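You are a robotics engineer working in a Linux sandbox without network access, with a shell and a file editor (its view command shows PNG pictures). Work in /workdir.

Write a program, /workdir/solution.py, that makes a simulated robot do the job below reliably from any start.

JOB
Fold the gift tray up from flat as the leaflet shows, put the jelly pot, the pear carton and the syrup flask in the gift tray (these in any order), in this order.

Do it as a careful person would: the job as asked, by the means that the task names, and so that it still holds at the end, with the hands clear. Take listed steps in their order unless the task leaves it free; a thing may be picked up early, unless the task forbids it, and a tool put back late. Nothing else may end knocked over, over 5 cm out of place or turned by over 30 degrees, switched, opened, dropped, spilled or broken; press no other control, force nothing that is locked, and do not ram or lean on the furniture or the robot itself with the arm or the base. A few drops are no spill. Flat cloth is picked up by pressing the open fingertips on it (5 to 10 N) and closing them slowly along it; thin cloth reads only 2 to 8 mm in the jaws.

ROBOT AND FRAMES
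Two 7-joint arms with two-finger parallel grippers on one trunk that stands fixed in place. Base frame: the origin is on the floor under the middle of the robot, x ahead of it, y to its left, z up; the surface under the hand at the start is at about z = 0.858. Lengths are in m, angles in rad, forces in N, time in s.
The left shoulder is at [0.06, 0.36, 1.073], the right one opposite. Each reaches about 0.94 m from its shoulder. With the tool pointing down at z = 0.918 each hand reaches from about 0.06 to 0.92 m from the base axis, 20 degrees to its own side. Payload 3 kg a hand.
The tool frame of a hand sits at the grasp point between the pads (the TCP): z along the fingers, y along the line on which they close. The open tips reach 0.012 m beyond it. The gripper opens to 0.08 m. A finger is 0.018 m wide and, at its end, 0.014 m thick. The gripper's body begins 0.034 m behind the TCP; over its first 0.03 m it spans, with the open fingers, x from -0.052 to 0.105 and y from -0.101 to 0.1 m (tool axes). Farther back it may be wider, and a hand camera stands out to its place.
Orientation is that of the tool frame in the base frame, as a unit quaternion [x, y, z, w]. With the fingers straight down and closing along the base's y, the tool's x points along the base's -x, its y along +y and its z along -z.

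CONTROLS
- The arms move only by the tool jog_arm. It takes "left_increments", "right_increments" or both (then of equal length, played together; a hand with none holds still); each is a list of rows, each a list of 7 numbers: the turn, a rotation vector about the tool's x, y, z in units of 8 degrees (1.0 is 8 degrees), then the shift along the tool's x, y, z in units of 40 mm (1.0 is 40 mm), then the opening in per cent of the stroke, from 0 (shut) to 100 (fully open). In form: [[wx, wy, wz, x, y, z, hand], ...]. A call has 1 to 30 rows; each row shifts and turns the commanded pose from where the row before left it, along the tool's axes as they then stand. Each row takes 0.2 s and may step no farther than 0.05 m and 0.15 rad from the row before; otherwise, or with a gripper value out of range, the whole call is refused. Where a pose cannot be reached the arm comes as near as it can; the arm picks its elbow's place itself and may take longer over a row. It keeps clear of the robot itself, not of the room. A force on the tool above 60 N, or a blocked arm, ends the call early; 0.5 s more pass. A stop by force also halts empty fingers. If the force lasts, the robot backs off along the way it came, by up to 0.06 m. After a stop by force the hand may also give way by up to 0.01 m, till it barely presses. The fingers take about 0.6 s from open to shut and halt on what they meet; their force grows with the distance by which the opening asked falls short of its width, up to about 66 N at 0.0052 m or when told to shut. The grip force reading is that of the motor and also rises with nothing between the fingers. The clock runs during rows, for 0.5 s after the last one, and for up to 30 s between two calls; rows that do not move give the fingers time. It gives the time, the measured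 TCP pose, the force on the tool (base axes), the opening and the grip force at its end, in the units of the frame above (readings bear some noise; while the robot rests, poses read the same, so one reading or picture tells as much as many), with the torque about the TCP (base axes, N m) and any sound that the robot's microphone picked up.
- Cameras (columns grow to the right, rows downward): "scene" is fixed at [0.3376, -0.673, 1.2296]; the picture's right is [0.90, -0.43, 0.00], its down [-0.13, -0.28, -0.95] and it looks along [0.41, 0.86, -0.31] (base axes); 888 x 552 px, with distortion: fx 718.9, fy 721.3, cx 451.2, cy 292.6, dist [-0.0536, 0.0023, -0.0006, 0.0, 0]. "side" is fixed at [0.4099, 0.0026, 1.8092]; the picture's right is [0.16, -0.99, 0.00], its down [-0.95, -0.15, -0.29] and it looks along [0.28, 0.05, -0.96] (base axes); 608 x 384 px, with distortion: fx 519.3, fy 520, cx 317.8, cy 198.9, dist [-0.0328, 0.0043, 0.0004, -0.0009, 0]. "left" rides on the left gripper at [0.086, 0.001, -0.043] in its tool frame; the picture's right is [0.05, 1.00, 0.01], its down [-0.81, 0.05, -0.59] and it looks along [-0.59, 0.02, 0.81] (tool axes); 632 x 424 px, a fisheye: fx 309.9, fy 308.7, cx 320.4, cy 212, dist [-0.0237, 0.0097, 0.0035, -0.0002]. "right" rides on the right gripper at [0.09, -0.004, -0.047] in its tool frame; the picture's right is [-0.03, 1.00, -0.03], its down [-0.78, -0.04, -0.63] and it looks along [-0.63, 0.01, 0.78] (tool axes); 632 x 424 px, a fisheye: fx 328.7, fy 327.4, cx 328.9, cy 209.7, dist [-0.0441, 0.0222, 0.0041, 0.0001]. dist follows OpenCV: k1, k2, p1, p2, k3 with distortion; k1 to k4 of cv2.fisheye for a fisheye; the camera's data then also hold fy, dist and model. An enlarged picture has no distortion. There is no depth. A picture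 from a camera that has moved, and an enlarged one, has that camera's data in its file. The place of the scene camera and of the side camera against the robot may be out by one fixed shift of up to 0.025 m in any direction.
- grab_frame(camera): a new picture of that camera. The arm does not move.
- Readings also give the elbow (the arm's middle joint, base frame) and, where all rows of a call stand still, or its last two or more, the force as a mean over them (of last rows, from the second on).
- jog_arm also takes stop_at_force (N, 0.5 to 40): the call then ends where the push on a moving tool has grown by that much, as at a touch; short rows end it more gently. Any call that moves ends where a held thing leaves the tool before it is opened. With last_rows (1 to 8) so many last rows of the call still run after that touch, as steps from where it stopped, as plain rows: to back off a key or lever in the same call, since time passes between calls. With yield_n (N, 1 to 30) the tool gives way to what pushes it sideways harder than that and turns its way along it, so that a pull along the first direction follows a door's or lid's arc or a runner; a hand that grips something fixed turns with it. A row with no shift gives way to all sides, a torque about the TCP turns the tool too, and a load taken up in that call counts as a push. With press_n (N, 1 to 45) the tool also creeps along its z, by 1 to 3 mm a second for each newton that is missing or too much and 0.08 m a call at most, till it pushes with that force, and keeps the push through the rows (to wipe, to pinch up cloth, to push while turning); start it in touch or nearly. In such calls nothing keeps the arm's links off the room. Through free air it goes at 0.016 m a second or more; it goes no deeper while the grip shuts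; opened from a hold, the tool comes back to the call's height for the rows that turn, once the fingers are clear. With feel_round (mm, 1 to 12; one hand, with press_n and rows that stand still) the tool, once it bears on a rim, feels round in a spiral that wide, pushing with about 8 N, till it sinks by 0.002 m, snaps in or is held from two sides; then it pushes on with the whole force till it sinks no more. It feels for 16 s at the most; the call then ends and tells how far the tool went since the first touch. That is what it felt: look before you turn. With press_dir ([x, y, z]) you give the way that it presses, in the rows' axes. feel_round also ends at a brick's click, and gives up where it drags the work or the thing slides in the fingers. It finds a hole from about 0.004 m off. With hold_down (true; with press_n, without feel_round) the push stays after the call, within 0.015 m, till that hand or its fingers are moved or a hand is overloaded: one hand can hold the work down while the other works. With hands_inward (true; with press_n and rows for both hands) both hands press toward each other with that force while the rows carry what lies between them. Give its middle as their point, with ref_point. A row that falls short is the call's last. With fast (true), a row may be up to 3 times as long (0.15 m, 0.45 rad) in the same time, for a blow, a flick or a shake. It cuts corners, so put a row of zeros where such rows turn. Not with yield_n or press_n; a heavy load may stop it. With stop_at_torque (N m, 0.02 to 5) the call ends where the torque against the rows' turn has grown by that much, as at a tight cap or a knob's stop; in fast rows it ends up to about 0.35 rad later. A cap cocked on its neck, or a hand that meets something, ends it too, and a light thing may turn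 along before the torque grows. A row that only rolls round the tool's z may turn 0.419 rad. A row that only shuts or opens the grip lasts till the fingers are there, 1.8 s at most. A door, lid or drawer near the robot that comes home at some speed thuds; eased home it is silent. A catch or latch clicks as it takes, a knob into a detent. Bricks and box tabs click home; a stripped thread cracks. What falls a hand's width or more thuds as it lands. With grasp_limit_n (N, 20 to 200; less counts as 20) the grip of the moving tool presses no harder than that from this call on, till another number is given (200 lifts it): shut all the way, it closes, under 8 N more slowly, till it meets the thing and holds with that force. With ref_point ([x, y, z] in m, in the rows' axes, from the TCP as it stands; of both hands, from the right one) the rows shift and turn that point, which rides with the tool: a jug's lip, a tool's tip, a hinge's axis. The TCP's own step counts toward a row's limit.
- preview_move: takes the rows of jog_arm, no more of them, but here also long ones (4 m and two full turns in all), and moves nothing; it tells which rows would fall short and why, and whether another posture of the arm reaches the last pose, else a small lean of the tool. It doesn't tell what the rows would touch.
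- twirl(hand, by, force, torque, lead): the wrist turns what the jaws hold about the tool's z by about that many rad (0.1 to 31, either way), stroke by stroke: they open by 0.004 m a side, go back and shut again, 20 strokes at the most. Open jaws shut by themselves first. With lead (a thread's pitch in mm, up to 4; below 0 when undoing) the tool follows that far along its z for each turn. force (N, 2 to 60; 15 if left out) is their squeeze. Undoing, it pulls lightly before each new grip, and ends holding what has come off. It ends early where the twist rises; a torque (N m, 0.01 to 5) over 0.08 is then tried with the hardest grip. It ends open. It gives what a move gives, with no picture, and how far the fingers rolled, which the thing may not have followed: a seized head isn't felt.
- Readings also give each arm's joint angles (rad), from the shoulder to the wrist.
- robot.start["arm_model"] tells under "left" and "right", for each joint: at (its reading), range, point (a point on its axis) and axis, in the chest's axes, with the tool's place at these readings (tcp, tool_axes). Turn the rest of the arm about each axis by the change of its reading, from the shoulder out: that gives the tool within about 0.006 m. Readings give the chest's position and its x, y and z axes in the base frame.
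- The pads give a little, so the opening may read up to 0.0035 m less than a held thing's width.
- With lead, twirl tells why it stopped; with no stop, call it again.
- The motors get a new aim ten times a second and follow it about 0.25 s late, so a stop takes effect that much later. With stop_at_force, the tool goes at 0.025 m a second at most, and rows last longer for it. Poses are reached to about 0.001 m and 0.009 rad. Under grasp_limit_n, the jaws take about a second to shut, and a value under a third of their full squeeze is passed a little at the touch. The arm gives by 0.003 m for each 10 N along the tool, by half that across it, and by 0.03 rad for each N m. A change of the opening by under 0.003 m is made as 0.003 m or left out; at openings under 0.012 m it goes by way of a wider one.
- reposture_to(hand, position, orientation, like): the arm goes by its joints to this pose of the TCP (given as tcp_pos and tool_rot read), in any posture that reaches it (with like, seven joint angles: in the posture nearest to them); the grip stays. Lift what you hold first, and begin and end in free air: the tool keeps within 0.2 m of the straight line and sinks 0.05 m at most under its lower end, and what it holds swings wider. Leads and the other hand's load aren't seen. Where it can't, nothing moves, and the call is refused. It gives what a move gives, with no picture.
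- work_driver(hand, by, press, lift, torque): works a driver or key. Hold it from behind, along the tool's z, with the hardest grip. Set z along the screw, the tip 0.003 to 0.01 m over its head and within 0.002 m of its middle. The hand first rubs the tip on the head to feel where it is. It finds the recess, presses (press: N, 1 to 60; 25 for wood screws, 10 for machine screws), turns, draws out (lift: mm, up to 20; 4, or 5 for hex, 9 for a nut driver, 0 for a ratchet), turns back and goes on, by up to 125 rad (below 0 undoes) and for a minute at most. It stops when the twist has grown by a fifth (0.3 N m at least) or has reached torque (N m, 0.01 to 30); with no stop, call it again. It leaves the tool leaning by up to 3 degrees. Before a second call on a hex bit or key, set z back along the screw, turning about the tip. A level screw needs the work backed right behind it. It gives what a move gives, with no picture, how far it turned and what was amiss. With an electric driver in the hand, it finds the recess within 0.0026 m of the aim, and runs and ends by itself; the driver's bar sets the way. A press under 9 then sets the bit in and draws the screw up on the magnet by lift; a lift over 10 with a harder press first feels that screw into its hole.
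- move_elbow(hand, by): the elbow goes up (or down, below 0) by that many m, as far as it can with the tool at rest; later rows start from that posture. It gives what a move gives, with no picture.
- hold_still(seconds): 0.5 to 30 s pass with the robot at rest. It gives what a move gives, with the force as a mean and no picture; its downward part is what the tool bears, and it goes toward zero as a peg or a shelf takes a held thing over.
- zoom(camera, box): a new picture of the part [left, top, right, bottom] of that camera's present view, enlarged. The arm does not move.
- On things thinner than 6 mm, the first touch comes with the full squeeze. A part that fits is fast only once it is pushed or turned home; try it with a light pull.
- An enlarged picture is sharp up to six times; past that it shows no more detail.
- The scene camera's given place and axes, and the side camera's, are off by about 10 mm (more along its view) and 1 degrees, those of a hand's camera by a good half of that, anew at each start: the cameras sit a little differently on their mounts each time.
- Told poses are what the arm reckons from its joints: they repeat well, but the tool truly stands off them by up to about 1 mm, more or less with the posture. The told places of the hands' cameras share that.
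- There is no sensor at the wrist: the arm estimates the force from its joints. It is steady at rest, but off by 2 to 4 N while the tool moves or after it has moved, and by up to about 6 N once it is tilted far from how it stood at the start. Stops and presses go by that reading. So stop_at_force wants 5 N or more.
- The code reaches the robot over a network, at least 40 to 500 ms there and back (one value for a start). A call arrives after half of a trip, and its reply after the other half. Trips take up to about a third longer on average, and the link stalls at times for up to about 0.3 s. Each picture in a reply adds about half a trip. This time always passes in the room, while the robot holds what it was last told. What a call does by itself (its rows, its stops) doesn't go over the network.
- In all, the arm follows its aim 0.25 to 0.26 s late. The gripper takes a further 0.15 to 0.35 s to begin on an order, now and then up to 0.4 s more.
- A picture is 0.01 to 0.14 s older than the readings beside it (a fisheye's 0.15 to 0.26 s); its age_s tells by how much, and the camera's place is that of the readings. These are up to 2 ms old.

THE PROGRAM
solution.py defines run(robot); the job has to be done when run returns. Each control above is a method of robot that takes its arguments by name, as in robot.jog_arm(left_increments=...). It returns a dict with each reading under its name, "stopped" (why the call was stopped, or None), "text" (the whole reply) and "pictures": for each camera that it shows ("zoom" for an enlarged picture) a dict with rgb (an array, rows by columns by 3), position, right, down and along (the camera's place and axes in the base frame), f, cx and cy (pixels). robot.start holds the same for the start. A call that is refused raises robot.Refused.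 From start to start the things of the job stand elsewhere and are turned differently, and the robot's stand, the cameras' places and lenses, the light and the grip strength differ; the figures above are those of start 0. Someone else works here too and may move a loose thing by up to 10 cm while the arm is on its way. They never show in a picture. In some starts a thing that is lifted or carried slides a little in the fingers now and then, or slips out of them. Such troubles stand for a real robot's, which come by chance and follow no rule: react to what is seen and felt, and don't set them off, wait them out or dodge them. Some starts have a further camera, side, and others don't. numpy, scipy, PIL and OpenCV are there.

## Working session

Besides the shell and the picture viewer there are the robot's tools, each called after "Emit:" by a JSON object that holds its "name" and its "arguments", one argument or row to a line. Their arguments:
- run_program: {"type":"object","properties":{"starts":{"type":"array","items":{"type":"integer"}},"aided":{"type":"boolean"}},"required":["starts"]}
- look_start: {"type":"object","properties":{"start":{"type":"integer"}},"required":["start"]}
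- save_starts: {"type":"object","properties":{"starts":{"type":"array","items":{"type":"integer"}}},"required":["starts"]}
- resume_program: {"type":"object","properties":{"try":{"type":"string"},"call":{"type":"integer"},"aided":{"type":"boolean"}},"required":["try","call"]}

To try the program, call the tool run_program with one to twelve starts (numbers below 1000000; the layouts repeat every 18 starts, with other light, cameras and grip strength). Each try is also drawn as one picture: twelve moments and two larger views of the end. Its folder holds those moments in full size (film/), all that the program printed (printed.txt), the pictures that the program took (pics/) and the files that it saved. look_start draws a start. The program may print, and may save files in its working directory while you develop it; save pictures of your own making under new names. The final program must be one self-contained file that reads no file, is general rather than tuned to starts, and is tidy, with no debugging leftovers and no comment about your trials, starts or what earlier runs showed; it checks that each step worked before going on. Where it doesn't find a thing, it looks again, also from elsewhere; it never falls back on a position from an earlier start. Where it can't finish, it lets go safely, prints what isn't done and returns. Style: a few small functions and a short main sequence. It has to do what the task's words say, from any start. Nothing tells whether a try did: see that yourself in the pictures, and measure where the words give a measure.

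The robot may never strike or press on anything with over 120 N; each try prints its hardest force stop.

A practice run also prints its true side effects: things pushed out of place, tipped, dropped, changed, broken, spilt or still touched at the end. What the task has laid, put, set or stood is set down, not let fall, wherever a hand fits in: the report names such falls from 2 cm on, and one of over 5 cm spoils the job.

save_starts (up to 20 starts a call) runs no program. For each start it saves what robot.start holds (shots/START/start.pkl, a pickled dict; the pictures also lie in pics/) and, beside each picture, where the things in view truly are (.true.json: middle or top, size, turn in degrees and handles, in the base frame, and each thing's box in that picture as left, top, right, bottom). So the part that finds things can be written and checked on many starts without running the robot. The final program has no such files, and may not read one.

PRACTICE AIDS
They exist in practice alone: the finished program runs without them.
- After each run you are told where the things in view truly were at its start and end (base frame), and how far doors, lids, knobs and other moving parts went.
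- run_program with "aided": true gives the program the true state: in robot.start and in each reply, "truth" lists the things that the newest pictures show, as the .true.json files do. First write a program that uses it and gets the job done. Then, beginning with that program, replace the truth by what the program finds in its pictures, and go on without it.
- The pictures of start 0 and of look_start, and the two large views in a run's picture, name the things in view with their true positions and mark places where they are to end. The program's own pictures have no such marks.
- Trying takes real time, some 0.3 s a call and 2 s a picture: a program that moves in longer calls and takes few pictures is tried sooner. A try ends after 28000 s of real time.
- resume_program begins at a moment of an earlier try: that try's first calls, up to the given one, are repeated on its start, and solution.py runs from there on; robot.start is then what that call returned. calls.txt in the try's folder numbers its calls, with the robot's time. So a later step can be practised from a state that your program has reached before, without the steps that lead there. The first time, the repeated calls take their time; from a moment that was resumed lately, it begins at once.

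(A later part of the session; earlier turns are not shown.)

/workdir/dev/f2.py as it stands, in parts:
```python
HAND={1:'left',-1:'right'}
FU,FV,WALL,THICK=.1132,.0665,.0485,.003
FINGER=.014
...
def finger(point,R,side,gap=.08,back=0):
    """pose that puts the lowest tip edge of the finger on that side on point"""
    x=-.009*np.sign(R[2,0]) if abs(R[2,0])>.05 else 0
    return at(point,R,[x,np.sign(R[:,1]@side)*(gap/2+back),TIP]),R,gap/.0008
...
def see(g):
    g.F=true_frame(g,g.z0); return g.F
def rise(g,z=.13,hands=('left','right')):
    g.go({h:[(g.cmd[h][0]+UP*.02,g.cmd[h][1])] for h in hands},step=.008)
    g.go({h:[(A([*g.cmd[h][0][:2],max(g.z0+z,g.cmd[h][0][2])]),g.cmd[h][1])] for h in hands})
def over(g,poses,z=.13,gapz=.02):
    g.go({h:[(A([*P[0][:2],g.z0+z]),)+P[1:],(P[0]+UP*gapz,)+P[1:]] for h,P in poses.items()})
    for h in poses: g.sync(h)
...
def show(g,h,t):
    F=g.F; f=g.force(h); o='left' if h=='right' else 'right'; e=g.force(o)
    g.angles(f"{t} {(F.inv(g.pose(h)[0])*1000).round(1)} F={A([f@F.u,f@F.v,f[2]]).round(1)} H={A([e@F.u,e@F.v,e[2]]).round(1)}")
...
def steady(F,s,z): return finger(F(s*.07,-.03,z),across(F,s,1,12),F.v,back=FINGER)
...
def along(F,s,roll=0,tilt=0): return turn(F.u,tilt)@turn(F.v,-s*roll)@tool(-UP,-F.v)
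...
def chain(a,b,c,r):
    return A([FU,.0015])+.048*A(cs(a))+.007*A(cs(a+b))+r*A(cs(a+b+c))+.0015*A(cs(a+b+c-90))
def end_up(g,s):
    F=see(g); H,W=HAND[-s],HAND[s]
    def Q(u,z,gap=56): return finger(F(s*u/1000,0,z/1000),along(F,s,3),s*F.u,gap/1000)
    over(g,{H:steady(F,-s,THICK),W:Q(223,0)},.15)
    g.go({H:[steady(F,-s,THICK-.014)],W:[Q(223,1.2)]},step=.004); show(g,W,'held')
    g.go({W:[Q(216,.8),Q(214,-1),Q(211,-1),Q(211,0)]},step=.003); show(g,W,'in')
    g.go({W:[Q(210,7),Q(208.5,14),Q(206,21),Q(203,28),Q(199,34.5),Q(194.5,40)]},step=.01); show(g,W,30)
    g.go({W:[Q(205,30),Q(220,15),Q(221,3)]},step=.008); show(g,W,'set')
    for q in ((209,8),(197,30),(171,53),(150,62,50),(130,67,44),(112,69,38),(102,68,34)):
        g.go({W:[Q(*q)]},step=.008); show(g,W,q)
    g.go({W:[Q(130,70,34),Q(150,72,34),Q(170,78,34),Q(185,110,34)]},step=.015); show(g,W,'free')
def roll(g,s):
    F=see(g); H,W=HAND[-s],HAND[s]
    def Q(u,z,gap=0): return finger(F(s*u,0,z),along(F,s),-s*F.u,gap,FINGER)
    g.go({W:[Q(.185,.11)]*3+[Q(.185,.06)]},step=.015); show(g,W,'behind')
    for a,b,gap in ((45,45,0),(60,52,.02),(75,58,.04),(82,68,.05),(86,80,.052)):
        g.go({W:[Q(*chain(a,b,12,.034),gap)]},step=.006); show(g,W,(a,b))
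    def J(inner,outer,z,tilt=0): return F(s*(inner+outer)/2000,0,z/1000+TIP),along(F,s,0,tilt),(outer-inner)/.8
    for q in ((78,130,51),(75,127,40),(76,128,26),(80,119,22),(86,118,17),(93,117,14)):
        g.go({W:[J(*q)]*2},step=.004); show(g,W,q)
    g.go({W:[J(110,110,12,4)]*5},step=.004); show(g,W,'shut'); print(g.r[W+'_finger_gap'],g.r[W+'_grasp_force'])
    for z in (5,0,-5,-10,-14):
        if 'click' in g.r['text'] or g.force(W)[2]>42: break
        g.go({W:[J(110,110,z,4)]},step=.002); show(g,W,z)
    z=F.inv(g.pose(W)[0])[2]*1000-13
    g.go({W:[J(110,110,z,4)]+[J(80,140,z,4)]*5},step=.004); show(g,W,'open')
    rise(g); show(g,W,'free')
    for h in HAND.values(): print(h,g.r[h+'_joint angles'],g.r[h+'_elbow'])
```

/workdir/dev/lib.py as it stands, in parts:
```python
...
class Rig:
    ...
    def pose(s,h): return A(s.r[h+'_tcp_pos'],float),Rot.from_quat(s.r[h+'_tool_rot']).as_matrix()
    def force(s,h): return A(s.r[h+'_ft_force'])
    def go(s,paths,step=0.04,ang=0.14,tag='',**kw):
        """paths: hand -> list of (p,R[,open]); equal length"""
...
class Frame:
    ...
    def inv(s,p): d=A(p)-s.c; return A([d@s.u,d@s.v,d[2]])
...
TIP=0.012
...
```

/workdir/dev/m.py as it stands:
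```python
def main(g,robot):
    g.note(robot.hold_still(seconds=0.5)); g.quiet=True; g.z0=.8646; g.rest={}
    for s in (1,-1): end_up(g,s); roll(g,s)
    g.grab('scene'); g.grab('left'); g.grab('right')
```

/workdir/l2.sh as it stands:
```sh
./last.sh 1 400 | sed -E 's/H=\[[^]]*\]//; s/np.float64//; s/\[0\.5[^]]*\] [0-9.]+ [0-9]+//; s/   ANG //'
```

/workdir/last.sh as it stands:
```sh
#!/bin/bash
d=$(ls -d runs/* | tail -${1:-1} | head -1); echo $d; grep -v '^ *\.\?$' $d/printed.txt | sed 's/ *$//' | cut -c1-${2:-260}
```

```bash
cd /workdir && ./l2.sh | sed -E 's/ lbe=77 lfe=76//; s/  +/ /g'
```

```text
runs/052_start8
held [196. 0.6 15. ] F=[0.5 0. 1.8] bw=87 fw=85 rbe=79 rfe=76
in [185.6 0.7 14. ] F=[ 7.5 -0.6 2.1] bw=87 fw=85 rbe=79 rfe=76
30 [169.7 0.6 54.9] F=[6.8 1.7 3.3] bw=87 fw=85 rbe=79 rfe=76 riw=16 row=3.0 rwt=30
set [193.2 0.6 16.5] F=[1.4 0.5 2.6] bw=87 fw=85 rbe=79 rfe=76 riw=2.2 rwt=11
(209, 8) [184.1 0.4 22.3] F=[5.9 0.8 0.9] bw=87 fw=85 rbe=79 rfe=76 riw=3.4 rwt=13
(197, 30) [172.1 0.5 45.2] F=[6.9 1.6 2.7] bw=87 fw=85 rbe=79 rfe=76 riw=14 row=1.5 rwt=29
(171, 53) [144.4 0.4 66.8] F=[3.5 0.5 0.4] bw=87 fw=85 rbe=79 rfe=76 riw=16 row=7.7 rwt=57
(150, 62, 50) [126. 0.2 75.7] F=[ 2.8 2.1 -0.4] bw=87 fw=85 rbe=79 rfe=76 riw=14 row=18 rwt=72
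(130, 67, 44) [110.3 0. 80.1] F=[3.5 0.4 0.8] bw=86 fw=84 rbe=79 rfe=76 riw=14 row=31 rwt=78
(112, 69, 38) [94.2 -0. 82.3] F=[ 3. -2.1 0.7] bw=85 fw=82 rbe=81 rfe=79 riw=12 row=45 rwt=82
(102, 68, 34) [86.3 0.2 81. ] F=[ 2.2 -1.4 1.6] bw=84 fw=82 rbe=83 rfe=81 riw=12 row=53 rwt=83
free [169. 0.2 122.4] F=[ 0.5 -0.4 -0.5] bw=84 fw=82 rbe=79 rfe=76 riw=4.1 row=24 rwt=44
behind [199.5 0.6 71.7] F=[ 0.5 -0.1 1.4] bw=84 fw=82 rbe=79 rfe=76 riw=4.1 row=24 rwt=44
(45, 45) [155.9 -0.2 87.3] F=[2.6 0.6 1.5] bw=84 fw=82 rbe=79 rfe=76 riw=6.1 row=37 rwt=60
(60, 52) [142. -0.2 90.4] F=[ 2.6 -0.3 0.9] bw=84 fw=82 rbe=82 rfe=80 riw=7.5 row=51 rwt=68
(75, 58) [128.5 -0.2 85.6] F=[2.3 0.6 2. ] bw=84 fw=82 rbe=85 rfe=84 riw=8.7 row=64 rwt=74
(82, 68) [121.4 0.1 76.9] F=[2.2 0.9 3.6] bw=84 fw=82 rbe=86 rfe=86 riw=9.9 row=72 rwt=81
(86, 80) [115.9 0.2 67. ] F=[ 0.6 -0.3 6.1] bw=84 fw=82 rbe=87 rfe=91 riw=16 row=75 rwt=84
(78, 130, 51) [104.5 0. 62.9] F=[2. 1.6 3.2] bw=84 fw=84 rbe=92 rfe=94 riw=11 row=89 rwt=82
(75, 127, 40) [101.5 0.1 53.5] F=[ 2.8 -0.1 5.9] bw=85 fw=85 rbe=94 rfe=95 riw=16 row=91 rwt=90
(76, 128, 26) [101.7 0. 39.6] F=[ 1. -0.2 5.3] bw=86 fw=86 rbe=93 rfe=93 riw=27 row=91 rwt=98
(80, 119, 22) [99. -0.2 34.3] F=[-0.6 0.8 5.6] bw=87 fw=87 rbe=92 rfe=93 riw=36 row=90 rwt=99
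(86, 118, 17) [101.3 0. 29.5] F=[-1.1 -0.8 5.6] bw=87 fw=87 rbe=91 rfe=91 riw=48 row=90 rwt=99
(93, 117, 14) [103.3 0.2 27.3] F=[-4.5 -1.4 5.7] bw=87 fw=87 rbe=90 rfe=90 riw=57 row=90 rwt=99
shut [105.7 0.8 27.9] F=[-10. 1.5 8.7] bw=87 fw=87 rbe=89 rfe=89 riw=69 row=89 rwt=92
0.0207 21.0
5 [106. 0.8 27.9] F=[-9.9 -4.4 24.9] bw=87 fw=87 rbe=89 rfe=89 riw=71 row=89 rwt=91
0 [106.1 0.8 27.8] F=[-8.7 -8.9 36.9] bw=87 fw=87 rbe=89 rfe=89 riw=72 row=89 rwt=90
-5 [106.2 0.9 27.8] F=[ -7.9 -13.1 48.6] bw=87 fw=87 rbe=89 rfe=89 riw=73 row=89 rwt=90
open [109.8 -0.3 26.4] F=[-1.6 0.6 0.5] bw=87 fw=87 rbe=89 rfe=89 riw=60 row=87 rwt=84
free [110.4 -0.1 130.2] F=[ 0.4 -0.3 1.2] bw=87 fw=87 rbe=84 rfe=84 riw=41 row=51 rwt=57
left [0.105, -0.066, 0.031, 2.342, 0.014, 0.935, 0.126] [0.1209, 0.351, 1.3941]
right [0.616, 0.368, 0.243, 1.765, 0.073, 1.161, -0.763] [0.202, -0.235, 1.3389]
held [-196.4 -0.2 14.6] F=[-0.1 1.9 0.1] bw=87 fw=87 rbe=84 rfe=84 riw=41 row=51 rwt=57
in [-185.9 0.2 14.6] F=[-3.5 1. 2. ] bw=87 fw=87 rbe=84 rfe=84 riw=41 row=51 rwt=57
30 [-170.1 0.2 54.2] F=[-5.7 1.7 3.3] bw=87 fw=87 liw=17 low=2.1 lwt=30 rbe=84 rfe=84 riw=41 row=51 rwt=57
set [-194.5 -0.4 16.9] F=[0.2 0.6 0.9] bw=87 fw=87 liw=3.1 lwt=10 rbe=84 rfe=84 riw=41 row=51 rwt=57
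(209, 8) [-184. -0.3 21.9] F=[-4. 0.5 0.3] bw=87 fw=87 liw=4.0 lwt=12 rbe=84 rfe=84 riw=41 row=51 rwt=57
(197, 30) [-172.2 0.1 43.6] F=[-5.8 0.7 2.2] bw=87 fw=87 liw=15 lwt=29 rbe=84 rfe=84 riw=41 row=51 rwt=57
(171, 53) [-145.3 -0.1 66.9] F=[-2.6 1. 0.5] bw=87 fw=87 liw=16 low=8.1 lwt=55 rbe=84 rfe=84 riw=41 row=51 rwt=57
(150, 62, 50) [-127.8 -0.4 75. ] F=[-1.5 1.3 -0.3] bw=87 fw=87 liw=16 low=17 lwt=69 rbe=84 rfe=84 riw=41 row=51 rwt=57
(130, 67, 44) [-110.4 -0.5 79.7] F=[-1.4 2. 1.4] bw=86 fw=85 lbe=78 lfe=77 liw=15 low=31 lwt=78 rbe=84 rfe=83 riw=41 row=51 rwt=57
(112, 69, 38) [-95.1 -0.8 82.1] F=[-2.1 1.8 1.5] bw=83 fw=82 lbe=80 lfe=79 liw=13 low=45 lwt=81 rbe=82 rfe=81 riw=41 row=51 rwt=57
(102, 68, 34) [-86.9 -0.5 80.7] F=[-0.8 1.3 0.6] bw=83 fw=82 lbe=82 lfe=81 liw=13 low=53 lwt=83 rbe=82 rfe=81 riw=41 row=51 rwt=57
free [-169.2 -0.5 122. ] F=[-0.8 1.2 -2.2] bw=83 fw=82 liw=5.0 low=23 lwt=43 rbe=82 rfe=81 riw=41 row=51 rwt=57
behind [-199.4 -0.7 71.5] F=[ 1.6 1.3 -1.9] bw=83 fw=82 liw=5.0 low=23 lwt=43 rbe=82 rfe=81 riw=41 row=51 rwt=57
(45, 45) [-156.6 -0.4 87.9] F=[-1. 0.8 -0.2] bw=83 fw=82 liw=7.1 low=37 lwt=59 rbe=82 rfe=81 riw=41 row=51 rwt=57
(60, 52) [-142.1 -0.7 90.4] F=[-0.7 1.4 -0.4] bw=82 fw=81 lbe=81 lfe=80 liw=8.7 low=50 lwt=68 rbe=81 rfe=80 riw=41 row=51 rwt=57
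(75, 58) [-129.2 -0.6 85.7] F=[-1.9 1.6 0.3] bw=82 fw=81 lbe=84 lfe=84 liw=9.9 low=63 lwt=74 rbe=81 rfe=80 riw=41 row=51 rwt=57
(82, 68) [-122.2 -0.5 77.1] F=[-1.4 2. 0.7] bw=82 fw=81 lbe=86 lfe=85 liw=11 low=70 lwt=81 rbe=81 rfe=80 riw=41 row=51 rwt=57
(86, 80) [-116. -0.4 68.1] F=[-0.6 0.6 3.9] bw=82 fw=82 lbe=87 lfe=91 liw=17 low=75 lwt=82 rbe=80 rfe=80 riw=41 row=49 rwt=57
(78, 130, 51) [-104.9 -0.5 63.5] F=[-0.7 1.7 1.7] bw=83 fw=83 lbe=95 lfe=95 liw=12 low=89 lwt=81 rbe=81 rfe=81 riw=41 row=47 rwt=57
(75, 127, 40) [-102.1 -0.7 53.7] F=[-3.5 0.7 4.7] bw=84 fw=84 lbe=97 lfe=96 liw=31 low=91 lwt=78 rbe=81 rfe=81 riw=41 row=47 rwt=57
(76, 128, 26) [-102. -1. 39.4] F=[0.3 1.6 3.1] bw=85 fw=85 lbe=94 lfe=94 liw=38 low=91 lwt=90 rbe=82 rfe=82 riw=41 row=47 rwt=57
(80, 119, 22) [-98.9 -1.3 34.3] F=[1.7 0.7 2.8] bw=86 fw=86 lbe=89 lfe=89 liw=41 low=88 lwt=97 rbe=83 rfe=83 riw=41 row=47 rwt=57
(86, 118, 17) [-101.7 -1. 29.7] F=[2.5 1.2 1.7] bw=86 fw=86 lbe=90 lfe=89 liw=50 low=88 lwt=98 rbe=83 rfe=83 riw=41 row=47 rwt=57
(93, 117, 14) [-104.5 -1.3 26.8] F=[2.7 1.9 2.5] bw=86 fw=86 lbe=89 lfe=89 liw=60 low=89 lwt=98 rbe=83 rfe=83 riw=41 row=47 rwt=57
shut [-106.9 -0.8 27.9] F=[6. 1.3 6. ] bw=86 fw=86 lbe=90 lfe=90 liw=84 low=89 lwt=82 rbe=83 rfe=83 riw=41 row=47 rwt=57
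0.0181 21.1
5 [-107. -0.7 27.9] F=[ 2.8 -4.5 19. ] bw=86 fw=86 lbe=90 lfe=90 liw=87 low=89 lwt=80 rbe=83 rfe=83 riw=41 row=47 rwt=57
0 [-106.9 -0.7 27.9] F=[ 0.4 -5.7 30.2] bw=86 fw=86 lbe=90 lfe=90 liw=88 low=90 lwt=78 rbe=83 rfe=83 riw=41 row=47 rwt=57
-5 [-106.9 -0.7 27.9] F=[-2.5 -8.8 39.8] bw=86 fw=86 lbe=90 lfe=90 liw=90 low=90 lwt=77 rbe=83 rfe=83 riw=41 row=47 rwt=57
-10 [-106.8 -0.6 27.7] F=[ -5.5 -12. 49.1] bw=86 fw=86 lbe=90 lfe=90 liw=91 low=90 lwt=76 rbe=83 rfe=83 riw=41 row=47 rwt=57
open [-110.6 -1. 26.1] F=[2.6 0.9 0.6] bw=86 fw=86 lbe=89 lfe=89 liw=71 low=86 lwt=72 rbe=83 rfe=83 riw=41 row=47 rwt=57
free [-110.4 -0. 128.9] F=[-0.4 0.6 -2.1] bw=86 fw=86 lbe=84 lfe=84 liw=53 low=51 lwt=56 rbe=83 rfe=83 riw=41 row=47 rwt=57
left [0.25, -0.199, -0.002, 2.468, 0.059, 1.075, -1.354] [0.0779, 0.356, 1.3991]
right [0.675, 0.384, 0.052, 1.737, 0.033, 1.07, 0.705] [0.209, -0.2348, 1.3349]
```

```bash
cd /workdir && for n in 041 042 043; do echo == $n; grep -v '^ *\.\?$' runs/${n}_start8/printed.txt | cut -c1-400 | sed -E 's/H=\[[^]]*\]//; s/np.float64//; s/\[0\.5[^]]*\] [0-9.]+ [0-9]+//; s/   ANG //; s/  +/ /g; s/ l[bf]e=[0-9]+//g' | tail -13; done; sed -n '95,116p' runs/052_start8/calls.txt | cut -c1-120
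```

```text
== 041
(0.001, 0.012) [111.1 1. 20.1] F=[ 0.8 -3.1 16.3] bw=83 fw=83 rbe=90 rfe=90 riw=119 row=90 rwt=56
0.0125 1.4
(-0.003, 0.012) [110.8 1.3 19.4] F=[ 0.9 -6.5 23.6] bw=84 fw=84 rbe=90 rfe=90 riw=111 row=90 rwt=64
0.0133 3.0
(-0.003, 0) [112.7 1.2 18.8] F=[ 3.3 -6.7 24.2] bw=84 fw=84 rbe=90 rfe=90 riw=111 row=90 rwt=69
0.0091 20.8
(-0.008, 0) [112.6 1.2 18.7] F=[ 4. -9.7 33.8] bw=84 fw=84 rbe=90 rfe=90 riw=110 row=90 rwt=70
0.0091 20.3
(0.005, 0) [111.9 0.5 18.7] F=[ 2.9 -0.5 4.6] bw=84 fw=84 rbe=90 rfe=90 riw=110 row=90 rwt=70
0.0091 20.3
(0.005, 0.03) [111.5 0.1 19.6] F=[-1.2 1.2 3.8] bw=84 fw=84 rbe=89 rfe=89 riw=104 row=89 rwt=62
0.0304 0.4
free [111.6 -0.5 130.6] F=[0.9 0.3 0.9] bw=83 fw=83 low=0.9 rbe=89 rfe=89 riw=100 row=87 rwt=50
== 042
(-0.007, 0.012) [110.5 2. 20.3] F=[ 1.3 -11.1 36.4] bw=84 fw=84 rbe=90 rfe=90 riw=104 row=90 rwt=70
0.0139 4.6 [0.11, -0.59, 0.05]
(-0.011, 0.012) [110.7 2.5 20. ] F=[ 2. -15.4 45.8] bw=84 fw=84 rbe=90 rfe=90 riw=103 row=89 rwt=71
0.0139 4.4 [-0.04, -0.87, 0.07]
(-0.015, 0.012) [110.5 2.7 19.7] F=[ 2.8 -15.4 52.2] bw=84 fw=84 rbe=90 rfe=90 riw=103 row=89 rwt=71
0.0139 4.2 [-0.06, -0.95, 0.03]
(-0.015, 0) [110.6 3.1 19.6] F=[ 2.9 -16.5 51.8] bw=84 fw=84 rbe=90 rfe=90 riw=103 row=89 rwt=71
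0.0135 20.0 [0.17, -1.22, 0.05]
(0.007, 0) [111.4 0.3 20.7] F=[ 0.6 -0.6 8. ] bw=84 fw=84 rbe=90 rfe=90 riw=110 row=90 rwt=70
0.0091 20.9 [0.11, -0.26, 0.04]
(0.007, 0.06) [111.4 0.3 21.9] F=[1. 0.9 3.6] bw=83 fw=84 rbe=89 rfe=89 riw=88 row=87 rwt=56
0.0597 0.1 [-0.04, 0.02, 0.01]
free [111.2 -0.2 129.3] F=[ 0.8 -0.2 1.6] bw=80 fw=82 rbe=80 rfe=81 riw=71 row=51 rwt=40
== 043
0.0091 21.4 [0.0, -0.23, 0.01]
(-0.015, 0) [110. 2.8 19.3] F=[ -0.9 -10.9 48.5] bw=84 fw=84 rbe=90 rfe=90 riw=110 row=90 rwt=70
0.0093 20.8 [0.19, -0.22, -0.01]
[246.7] left n=4 p=[110. 3.4 18.1] e=[ 3.4 0. 24.1] 2.0deg F=[-13.9 -1. 52.3] gap=0.0093 gf=21.4 heard: click, click
(-0.018, 0) [110. 3.4 18.1] F=[ -0.8 -13.9 52.3] bw=84 fw=84 rbe=90 rfe=90 riw=100 row=90 rwt=81
0.0093 21.4 [0.24, -0.47, -0.13]
(-0.018, 0.012) [110. 3.9 18.1] F=[ 0.9 -1.1 1.2] bw=87 fw=87 rbe=90 rfe=90 riw=98 row=90 rwt=80
0.0123 0.0 [-0.11, -0.13, 0.16]
(0.007, 0.012) [110.7 0.7 19.1] F=[-0.7 -0.1 -1. ] bw=88 fw=88 rbe=90 rfe=90 riw=90 row=89 rwt=89
0.0125 0.3 [-0.02, 0.02, -0.03]
(0.007, 0.06) [110.6 0.7 19.2] F=[-0. 0.1 -0.6] bw=88 fw=88 rbe=90 rfe=90 riw=90 row=89 rwt=89
0.0597 0.1 [-0.02, 0.13, -0.02]
free [111.2 0. 130.1] F=[0.9 0.9 1.3] bw=88 fw=88 rbe=90 rfe=90 riw=90 row=89 rwt=89
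95 217.1 s jog_arm
96 218.5 s jog_arm
97 219.8 s jog_arm
98 221.4 s jog_arm
99 222.6 s jog_arm
100 224.8 s jog_arm
101 226.4 s jog_arm
102 228.1 s jog_arm
103 229.4 s jog_arm
104 230.8 s jog_arm
105 232.1 s jog_arm
106 234.0 s jog_arm
107 235.6 s jog_arm
108 236.9 s jog_arm
109 238.2 s jog_arm
110 241.3 s jog_arm
111 242.8 s jog_arm
112 244.3 s jog_arm
113 248.0 s jog_arm
114 250.6 s jog_arm
115 252.7 s jog_arm
116 254.6 s jog_arm
```

```bash
cd /workdir && python3 - <<'E'
s=open('dev/f2.py').read()
s=s[:s.index('def end_up')]
s+='''def end_up(g,s):
    F=see(g); H,W=HAND[-s],HAND[s]
    def Q(u,z,gap=56): return finger(F(s*u/1000,0,z/1000),along(F,s,3),s*F.u,gap/1000)
    over(g,{H:steady(F,-s,THICK),W:Q(223,0)},.15)
    g.go({H:[steady(F,-s,THICK-.014)],W:[Q(223,1.2)]},step=.004)
    g.go({W:[Q(216,.8),Q(214,-1),Q(211,-1),Q(211,0)]},step=.003); show(g,W,'in')
    g.go({W:[Q(210,7),Q(208.5,14),Q(206,21),Q(203,28),Q(199,34.5),Q(194.5,40)]},step=.01); show(g,W,30)
    g.go({W:[Q(205,30),Q(220,15),Q(221,3)]},step=.008); show(g,W,'set')
    g.go({W:[Q(*q) for q in ((209,8),(197,30),(171,53),(150,62,50),(130,67,44),(112,69,38),(102,68,34))]},step=.008); show(g,W,'up')
    g.go({W:[Q(130,70,34),Q(150,72,34),Q(170,78,34),Q(185,110,34)]},step=.015); show(g,W,'free')
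def roll(g,s):
    F=see(g); H,W=HAND[-s],HAND[s]
    def Q(u,z,gap=0): return finger(F(s*u,0,z),along(F,s),-s*F.u,gap,FINGER)
    g.go({W:[Q(.195,.11)]*3+[Q(.195,.06)]},step=.015)
    g.go({W:[Q(*chain(a,b,12,.034),gap) for a,b,gap in ((45,45,0),(60,52,.02),(75,58,.04),(82,68,.05),(86,80,.052))]},step=.006); show(g,W,'over')
    def J(inner,outer,z,tilt=0): return F(s*(inner+outer)/2000,0,z/1000+TIP),along(F,s,0,tilt),(outer-inner)/.8
    g.go({W:[J(*q) for q in ((78,130,51),(75,127,40),(76,128,27))]},step=.004); show(g,W,'down')
    for q in ((80,119,25),(86,118,22),(93,117,19)):
        g.go({W:[J(*q,4)]*2},step=.004); show(g,W,q)
    d=5 if s>0 else 0
    g.go({W:[J(110-d,110+d,17,4)]*5},step=.004); show(g,W,'shut'); print(g.r[W+'_finger_gap'],g.r[W+'_grasp_force'])
    for z in (12,8,4,0,-4,-8,-12,-15):
        if 'click' in g.r['text'] or g.force(W)[2]>47: break
        g.go({W:[J(110-d,110+d,z,4)]},step=.002); show(g,W,(z,g.r[W+'_finger_gap']))
    z=F.inv(g.pose(W)[0])[2]*1000-13
    g.go({W:[J(110-d,110+d,z,4)]+[J(80,140,z,4)]*5},step=.004); show(g,W,'open')
    rise(g); show(g,W,'free')
'''
open('dev/f2.py','w').write(s)
E
cat dev/lib.py dev/f2.py dev/m.py > solution.py
```

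```text
(no output)
```

Emit:
{"name": "resume_program", "arguments": {
  "try": "047_start8",
  "call": 79,
  "aided": true
}}

```text
start 8: the program ran to its end; ended at 287 s after 49 calls; force stops 0; side effects: gift tray left inner is still touched; picture: runs/053_start8/film.png
truly, at the start (base frame, m): gift tray middle [0.597, 0.071, 0.866], turned 116.0 degrees; jelly pot middle [0.644, -0.24, 0.912], turned -103.0 degrees; gift tray inside top [0.593, 0.069, 0.867], turned 116.0 degrees; pear carton middle [0.558, -0.201, 0.921], turned 34.0 degrees; syrup flask middle [0.484, -0.155, 0.941], turned -6.0 degrees; hazelnut cup middle [0.523, -0.353, 0.902], turned -110.0 degrees; gift tray right back ear middle [0.456, 0.157, 0.866], turned to 0.0 degrees (shut 90.0, open 0.0); gift tray right outer wall middle [0.537, 0.195, 0.866], turned to 0.0 degrees (shut 90.0, open 0.0); gift tray right wall top middle [0.525, 0.219, 0.866], turned to 0.0 degrees (shut 90.0, open 0.0); gift tray back wall middle [0.515, 0.032, 0.866], turned to 0.0 degrees (shut 90.0, open 0.0); gift tray right inner wall middle [0.513, 0.244, 0.866], turned to 0.0 degrees (shut 90.0, open 0.0); gift tray right board middle [0.562, -0.196, 0.871], turned 65.0 degrees; gift tray right front ear middle [0.617, 0.235, 0.866], turned to 0.0 degrees (shut 90.0, open 0.0); gift tray front wall middle [0.679, 0.11, 0.866], turned to 0.0 degrees (shut 90.0, open 0.0); gift tray left back ear middle [0.577, -0.093, 0.866], turned to 0.0 degrees (shut 90.0, open 0.0); gift tray left outer wall middle [0.657, -0.053, 0.866], turned to 0.0 degrees (shut 90.0, open 0.0)
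truly, at the end (base frame, m): gift tray middle [0.536, 0.191, 0.901], turned 91.0 degrees; jelly pot middle [0.644, -0.24, 0.912], turned -103.0 degrees; gift tray inside top [0.532, 0.191, 0.902], turned 91.0 degrees; pear carton middle [0.558, -0.201, 0.921], turned 34.0 degrees; syrup flask middle [0.484, -0.155, 0.941], turned -6.0 degrees; gift tray left wall top middle [0.538, 0.063, 0.983], turned to 44.0 degrees (shut 90.0, open 0.0); gift tray left inner wall middle [0.538, 0.086, 0.995], turned to 48.0 degrees (shut 90.0, open 0.0); gift tray left outer wall middle [0.538, 0.073, 0.958], turned to 46.3 degrees (shut 90.0, open 0.0); gift tray left back ear middle [0.498, 0.09, 0.96], turned to 82.1 degrees (shut 90.0, open 0.0); gift tray left front ear middle [0.577, 0.091, 0.96], turned to 82.1 degrees (shut 90.0, open 0.0); gift tray back wall middle [0.467, 0.197, 0.924], turned to 85.0 degrees (shut 90.0, open 0.0); gift tray right back ear middle [0.494, 0.306, 0.89], turned to 82.0 degrees (shut 90.0, open 0.0); gift tray right inner wall middle [0.533, 0.328, 0.914], turned to 43.3 degrees (shut 90.0, open 0.0); gift tray right outer wall middle [0.533, 0.32, 0.877], turned to 45.7 degrees (shut 90.0, open 0.0); gift tray right wall top middle [0.533, 0.342, 0.892], turned to 54.0 degrees (shut 90.0, open 0.0); gift tray front wall middle [0.604, 0.2, 0.924], turned to 85.0 degrees (shut 90.0, open 0.0)
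truly, parts that move: gift tray right back ear turns from 90 (shut) to 0 (open) degrees: 0 at the start, 0 to 92.8 on the way, 82 at the end; gift tray right outer wall turns from 90 (shut) to 0 (open) degrees: 0 at the start, 0 to 90.7 on the way, 45.7 at the end; gift tray right wall top turns from 90 (shut) to 0 (open) degrees: 0 at the start, 0 to 97.8 on the way, 54 at the end; gift tray back wall turns from 90 (shut) to 0 (open) degrees: 0 at the start, 0 to 86.6 on the way, 85 at the end; gift tray right inner wall turns from 90 (shut) to 0 (open) degrees: 0 at the start, 0 to 75.1 on the way, 43.3 at the end; gift tray right front ear turns from 90 (shut) to 0 (open) degrees: 0 at the start, 0 to 93.6 on the way, 82 at the end; gift tray front wall turns from 90 (shut) to 0 (open) degrees: 0 at the start, 0 to 86 on the way, 85 at the end; gift tray left back ear turns from 90 (shut) to 0 (open) degrees: 0 at the start, 0 to 93.3 on the way, 82.1 at the end
                                                                                                                                                                                                                                                                                                                                                                                                                                                                                                                                                                                                                                                                                                                                                                                                                                                                                                                                                                                                                                                                                                                                                                                                                                                                                                                                                                                                                                                                          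                                                                                                                                                                                                                                                                                                                                                                                                                                                                                                                                                                                                                                                                                                                                                                                                                                                                                                                                                                                                                                                                                                                        .
```

```bash
cd /workdir && ./l2.sh | sed -E 's/ lbe=77 lfe=76//; s/  +/ /g'
```

```text
runs/053_start8
in [185.4 0.4 13.9] F=[9.5 0.7 3.9] bw=87 fw=85 rbe=79 rfe=76
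30 [169. 0.4 54. ] F=[6.6 0.5 3.3] bw=87 fw=85 rbe=79 rfe=76 riw=19 row=1.4 rwt=29
set [192.2 -0. 16. ] F=[1.4 0.4 2.5] bw=87 fw=85 rbe=79 rfe=76 riw=5.6 row=1.0 rwt=11
up [85.3 0.2 80.6] F=[ 2.3 -1.6 2.4] bw=84 fw=82 rbe=85 rfe=83 riw=15 row=60 rwt=74
free [168.1 -0. 121.7] F=[-0.8 -0.1 0.1] bw=84 fw=82 rbe=79 rfe=76 riw=6.9 row=27 rwt=37
over [115.4 0.3 65.5] F=[ 1.5 -0.5 5.1] bw=84 fw=81 rbe=88 rfe=90 riw=18 row=81 rwt=78
down [101.3 0.5 38.7] F=[0.8 0.3 4.8] bw=85 fw=85 rbe=93 rfe=94 riw=39 row=91 rwt=88
(80, 119, 25) [98.4 0.1 35.3] F=[-1.8 -1.5 3. ] bw=85 fw=85 rbe=89 rfe=89 riw=42 row=88 rwt=93
(86, 118, 22) [100.9 0.2 33.2] F=[-2.4 -0.2 2.7] bw=86 fw=86 rbe=89 rfe=89 riw=47 row=89 rwt=97
(93, 117, 19) [103.4 0.3 30.2] F=[-3.3 0.2 2.9] bw=86 fw=86 rbe=89 rfe=89 riw=57 row=89 rwt=98
shut [106.2 0.3 29.8] F=[-8.4 -2.1 5.9] bw=86 fw=86 rbe=89 rfe=89 riw=72 row=89 rwt=90
0.0198 17.9
(12, 0.0196) [106.3 0.4 29.8] F=[-6.4 -7.8 20. ] bw=86 fw=86 rbe=89 rfe=89 riw=73 row=89 rwt=89
(8, 0.0196) [106.4 0.4 29.8] F=[ -5.8 -10.7 27. ] bw=86 fw=86 rbe=89 rfe=89 riw=74 row=89 rwt=89
(4, 0.0194) [106.5 0.5 29.7] F=[ -5. -14.5 36.4] bw=86 fw=86 rbe=89 rfe=89 riw=74 row=89 rwt=89
(0, 0.0194) [106.4 0.5 28.7] F=[ -4.6 -17.1 44. ] bw=86 fw=86 rbe=89 rfe=89 riw=75 row=89 rwt=88
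(-4, 0.0198) [106.2 1.2 27.3] F=[ -6.5 -15.5 49.1] bw=86 fw=86 rbe=89 rfe=89 riw=75 row=88 rwt=88
open [109. -0.5 24.9] F=[-1.1 -0.5 2.4] bw=86 fw=86 rbe=89 rfe=89 riw=63 row=86 rwt=80
free [109.7 -0.2 128.2] F=[0.4 0.2 0.7] bw=86 fw=86 rbe=84 rfe=84 riw=44 row=50 rwt=54
in [-185.7 0.1 14.7] F=[-4.8 2.8 1.8] bw=86 fw=86 rbe=84 rfe=84 riw=44 row=50 rwt=54
30 [-170. 0.7 54. ] F=[-7.2 1. 2.2] bw=86 fw=86 liw=16 low=1.7 lwt=30 rbe=84 rfe=84 riw=44 row=50 rwt=54
set [-193.2 -0.7 16.5] F=[-0.2 0.1 0.6] bw=86 fw=86 liw=2.5 lwt=11 rbe=84 rfe=84 riw=44 row=50 rwt=54
up [-86.4 -0.5 81.5] F=[-2.7 0.9 0.8] bw=83 fw=82 lbe=83 lfe=82 liw=12 low=55 lwt=80 rbe=81 rfe=80 riw=44 row=50 rwt=54
free [-169.1 -0.5 122.1] F=[0. 0.9 1.1] bw=83 fw=82 liw=4.1 low=24 lwt=41 rbe=81 rfe=80 riw=44 row=50 rwt=54
over [-115.6 -0.6 67.8] F=[-0.2 -0.3 4.7] bw=82 fw=81 lbe=88 lfe=92 liw=15 low=79 lwt=81 rbe=80 rfe=79 riw=44 row=48 rwt=54
down [-101.7 -0.5 39. ] F=[0.6 1.3 2.9] bw=84 fw=85 lbe=93 lfe=90 liw=47 low=90 lwt=83 rbe=81 rfe=82 riw=44 row=46 rwt=54
(80, 119, 25) [-99.4 -0.6 37.2] F=[-0.1 0.9 2.2] bw=84 fw=85 lbe=89 lfe=89 liw=49 low=87 lwt=88 rbe=81 rfe=82 riw=44 row=46 rwt=54
(86, 118, 22) [-101.3 -0.6 33.7] F=[ 1.1 -0.6 1.1] bw=85 fw=85 lbe=89 lfe=89 liw=54 low=88 lwt=91 rbe=82 rfe=82 riw=44 row=46 rwt=54
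(93, 117, 19) [-104.3 -0.7 31.4] F=[ 2.9 -1.6 1.3] bw=85 fw=85 lbe=90 lfe=90 liw=65 low=89 lwt=92 rbe=82 rfe=82 riw=44 row=46 rwt=54
shut [-107.1 -0.9 31. ] F=[5.1 1. 4.1] bw=85 fw=85 lbe=89 lfe=89 liw=86 low=89 lwt=81 rbe=82 rfe=82 riw=44 row=46 rwt=54
0.0167 21.7
(12, 0.0161) [-107. -0.9 31. ] F=[ 1.7 -1.9 13.6] bw=85 fw=85 lbe=90 lfe=90 liw=89 low=89 lwt=78 rbe=82 rfe=82 riw=44 row=46 rwt=54
(8, 0.016) [-106.9 -0.8 31. ] F=[-0.6 -4.3 21.5] bw=85 fw=85 lbe=90 lfe=90 liw=90 low=90 lwt=77 rbe=82 rfe=82 riw=44 row=46 rwt=54
(4, 0.0158) [-106.9 -0.8 31. ] F=[-0.9 -6.7 28.8] bw=85 fw=85 lbe=90 lfe=90 liw=91 low=90 lwt=76 rbe=82 rfe=82 riw=44 row=46 rwt=54
(0, 0.0156) [-106.8 -0.8 31. ] F=[-3.2 -9.4 36.6] bw=85 fw=85 lbe=90 lfe=90 liw=92 low=90 lwt=76 rbe=82 rfe=82 riw=44 row=46 rwt=54
(-4, 0.0154) [-106.7 -0.7 30.9] F=[ -6.1 -13.2 44.4] bw=85 fw=85 lbe=90 lfe=90 liw=94 low=90 lwt=75 rbe=82 rfe=82 riw=44 row=46 rwt=54
(-8, 0.0158) [-106.6 -0.2 30.2] F=[ -7.2 -11.6 47.6] bw=85 fw=85 lbe=90 lfe=90 liw=94 low=90 lwt=74 rbe=82 rfe=82 riw=44 row=46 rwt=54
open [-110.1 -1.2 28.8] F=[ 1.2 1.7 -0.1] bw=85 fw=85 lbe=89 lfe=89 liw=76 low=86 lwt=68 rbe=82 rfe=82 riw=44 row=46 rwt=54
free [-109.7 -0.8 128.9] F=[ 0.7 -2.5 -2.6] bw=85 fw=85 lbe=82 lfe=82 liw=48 low=46 lwt=44 rbe=82 rfe=82 riw=43 row=46 rwt=54
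```

```bash
cd /workdir && python3 - <<'E'
s=open('dev/f2.py').read()
s=s[:s.index('def end_up')]
s+='''def end_up(g,s):
    F=see(g); H,W=HAND[-s],HAND[s]
    def Q(u,z,gap=56): return finger(F(s*u/1000,0,z/1000),along(F,s,3),s*F.u,gap/1000)
    over(g,{H:steady(F,-s,THICK),W:Q(223,0)},.15)
    g.go({H:[steady(F,-s,THICK-.014)],W:[Q(223,1.2)]},step=.004)
    g.go({W:[Q(216,.8),Q(214,-1),Q(211,-1),Q(211,0)]},step=.003); show(g,W,'in')
    g.go({W:[Q(210,7),Q(208.5,14),Q(206,20.5),Q(202,27),Q(195,35),Q(188,39)]},step=.01); show(g,W,30)
    g.go({W:[Q(203,31),Q(218,18),Q(219,6)]},step=.008); show(g,W,'set')
    for q in ((209,7),(196,22),(180,33),(170,41),(159,52,50),(146,61,46),(130,67,42),(113,69,38),(102,68,34)):
        g.go({W:[Q(*q)]},step=.008); show(g,W,q)
    g.go({W:[Q(130,70,34),Q(150,72,34),Q(170,74,34),Q(185,110,34)]},step=.015); show(g,W,'free')
def roll(g,s):
    F=see(g); H,W=HAND[-s],HAND[s]
    def Q(u,z,gap=0): return finger(F(s*u/1000,0,z/1000),along(F,s),-s*F.u,gap/1000,FINGER)
    g.go({W:[Q(185,110)]*3+[Q(185,64)]},step=.015)
    for q in ((160,64,0),(135,72,20),(113,74,40),(95,70,50),(80,62,40)):
        g.go({W:[Q(*q)]},step=.006); show(g,W,q)
    def J(inner,outer,z,tilt=0): return F(s*(inner+outer)/2000,0,z/1000+TIP),along(F,s,0,tilt),(outer-inner)/.8
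    for q in ((78,130,56),(78,128,40),(82,128,28),(86,119,25,4),(93,118,22,4)):
        g.go({W:[J(*q)]*2},step=.004); show(g,W,q)
    d=5.25 if s>0 else 4.5
    g.go({W:[J(110-d,110+d,20,4)]*5},step=.004); show(g,W,'shut'); print(g.r[W+'_finger_gap'],g.r[W+'_grasp_force'])
    for z in (12,6,2,-2,-6,-10,-13,-16):
        if 'click' in g.r['text'] or g.force(W)[2]>47: break
        g.go({W:[J(110-d,110+d,z,4)]},step=.002); show(g,W,(z,g.r[W+'_finger_gap']))
    z=F.inv(g.pose(W)[0])[2]*1000-13
    g.go({W:[J(110-d,110+d,z,4)]+[J(70,150,z,4)]*5},step=.004); show(g,W,'open')
    rise(g); show(g,W,'free')
'''
open('dev/f2.py','w').write(s)
E
cat dev/lib.py dev/f2.py dev/m.py > solution.py
```

```text
(no output)
```

Emit:
{"name": "resume_program", "arguments": {
  "try": "047_start8",
  "call": 79,
  "aided": true
}}

```text
start 8: the program ran to its end; ended at 317 s after 79 calls; force stops 0; side effects: none; picture: runs/054_start8/film.png
truly, at the start (base frame, m): gift tray middle [0.597, 0.071, 0.866], turned 116.0 degrees; jelly pot middle [0.644, -0.24, 0.912], turned -103.0 degrees; gift tray inside top [0.593, 0.069, 0.867], turned 116.0 degrees; pear carton middle [0.558, -0.201, 0.921], turned 34.0 degrees; syrup flask middle [0.484, -0.155, 0.941], turned -6.0 degrees; hazelnut cup middle [0.523, -0.353, 0.902], turned -110.0 degrees; gift tray right back ear middle [0.456, 0.157, 0.866], turned to 0.0 degrees (shut 90.0, open 0.0); gift tray right outer wall middle [0.537, 0.195, 0.866], turned to 0.0 degrees (shut 90.0, open 0.0); gift tray right wall top middle [0.525, 0.219, 0.866], turned to 0.0 degrees (shut 90.0, open 0.0); gift tray back wall middle [0.515, 0.032, 0.866], turned to 0.0 degrees (shut 90.0, open 0.0); gift tray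 right inner wall middle [0.513, 0.244, 0.866], turned to 0.0 degrees (shut 90.0, open 0.0); gift tray right board middle [0.562, -0.196, 0.871], turned 65.0 degrees; gift tray right front ear middle [0.617, 0.235, 0.866], turned to 0.0 degrees (shut 90.0, open 0.0); gift tray front wall middle [0.679, 0.11, 0.866], turned to 0.0 degrees (shut 90.0, open 0.0); gift tray left back ear middle [0.577, -0.093, 0.866], turned to 0.0 degrees (shut 90.0, open 0.0); gift tray left outer wall middle [0.657, -0.053, 0.866], turned to 0.0 degrees (shut 90.0, open 0.0)
truly, at the end (base frame, m): gift tray middle [0.538, 0.184, 0.866], turned 90.0 degrees; jelly pot middle [0.644, -0.24, 0.912], turned -103.0 degrees; gift tray inside top [0.534, 0.184, 0.867], turned 90.0 degrees; pear carton middle [0.558, -0.201, 0.921], turned 34.0 degrees; syrup flask middle [0.484, -0.155, 0.941], turned -6.0 degrees; gift tray left inner wall middle [0.539, 0.063, 0.917], turned to 72.5 degrees (shut 90.0, open 0.0); gift tray left wall top middle [0.539, 0.041, 0.907], turned to 38.9 degrees (shut 90.0, open 0.0); gift tray left front ear middle [0.579, 0.07, 0.892], turned to 82.5 degrees (shut 90.0, open 0.0); gift tray left back ear middle [0.499, 0.07, 0.892], turned to 82.5 degrees (shut 90.0, open 0.0); gift tray left outer wall middle [0.539, 0.055, 0.885], turned to 51.8 degrees (shut 90.0, open 0.0); gift tray right back ear middle [0.498, 0.298, 0.892], turned to 81.5 degrees (shut 90.0, open 0.0); gift tray right inner wall middle [0.538, 0.308, 0.917], turned to 70.7 degrees (shut 90.0, open 0.0); gift tray back wall middle [0.469, 0.184, 0.89], turned to 83.8 degrees (shut 90.0, open 0.0); gift tray right wall top middle [0.538, 0.329, 0.905], turned to 38.9 degrees (shut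 90.0, open 0.0); gift tray right outer wall middle [0.538, 0.313, 0.884], turned to 48.1 degrees (shut 90.0, open 0.0); gift tray right front ear middle [0.578, 0.298, 0.892], turned to 81.5 degrees (shut 90.0, open 0.0)
truly, parts that move: gift tray right back ear turns from 90 (shut) to 0 (open) degrees: 0 at the start, 0 to 91.6 on the way, 81.5 at the end; gift tray right outer wall turns from 90 (shut) to 0 (open) degrees: 0 at the start, 0 to 90.7 on the way, 48.1 at the end; gift tray right wall top turns from 90 (shut) to 0 (open) degrees: 0 at the start, 0 to 69.7 on the way, 38.9 at the end; gift tray back wall turns from 90 (shut) to 0 (open) degrees: 0 at the start, 0 to 86.6 on the way, 83.8 at the end; gift tray right inner wall turns from 90 (shut) to 0 (open) degrees: 0 at the start, 0 to 124.8 on the way, 70.7 at the end; gift tray right front ear turns from 90 (shut) to 0 (open) degrees: 0 at the start, 0 to 91.3 on the way, 81.5 at the end; gift tray front wall turns from 90 (shut) to 0 (open) degrees: 0 at the start, 0 to 85 on the way, 83.8 at the end; gift tray left back ear turns from 90 (shut) to 0 (open) degrees: 0 at the start, 0 to 92 on the way, 82.5 at the end
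                                                                                                                                                                                                                                                                                                                                                                                                                                                                                                                                                                                                                                                                                                                                                                                                                                                                                                                                                                                                                                                                                                                                                                                                                                                                                                                                                                                                                                                                                                                                                                                                                                                                                                                                                                                                                                                                                                                                                                                                                                                                                                                                                                                                                                                                                                                                                                                                                                                                                                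                                                                                                  .
```

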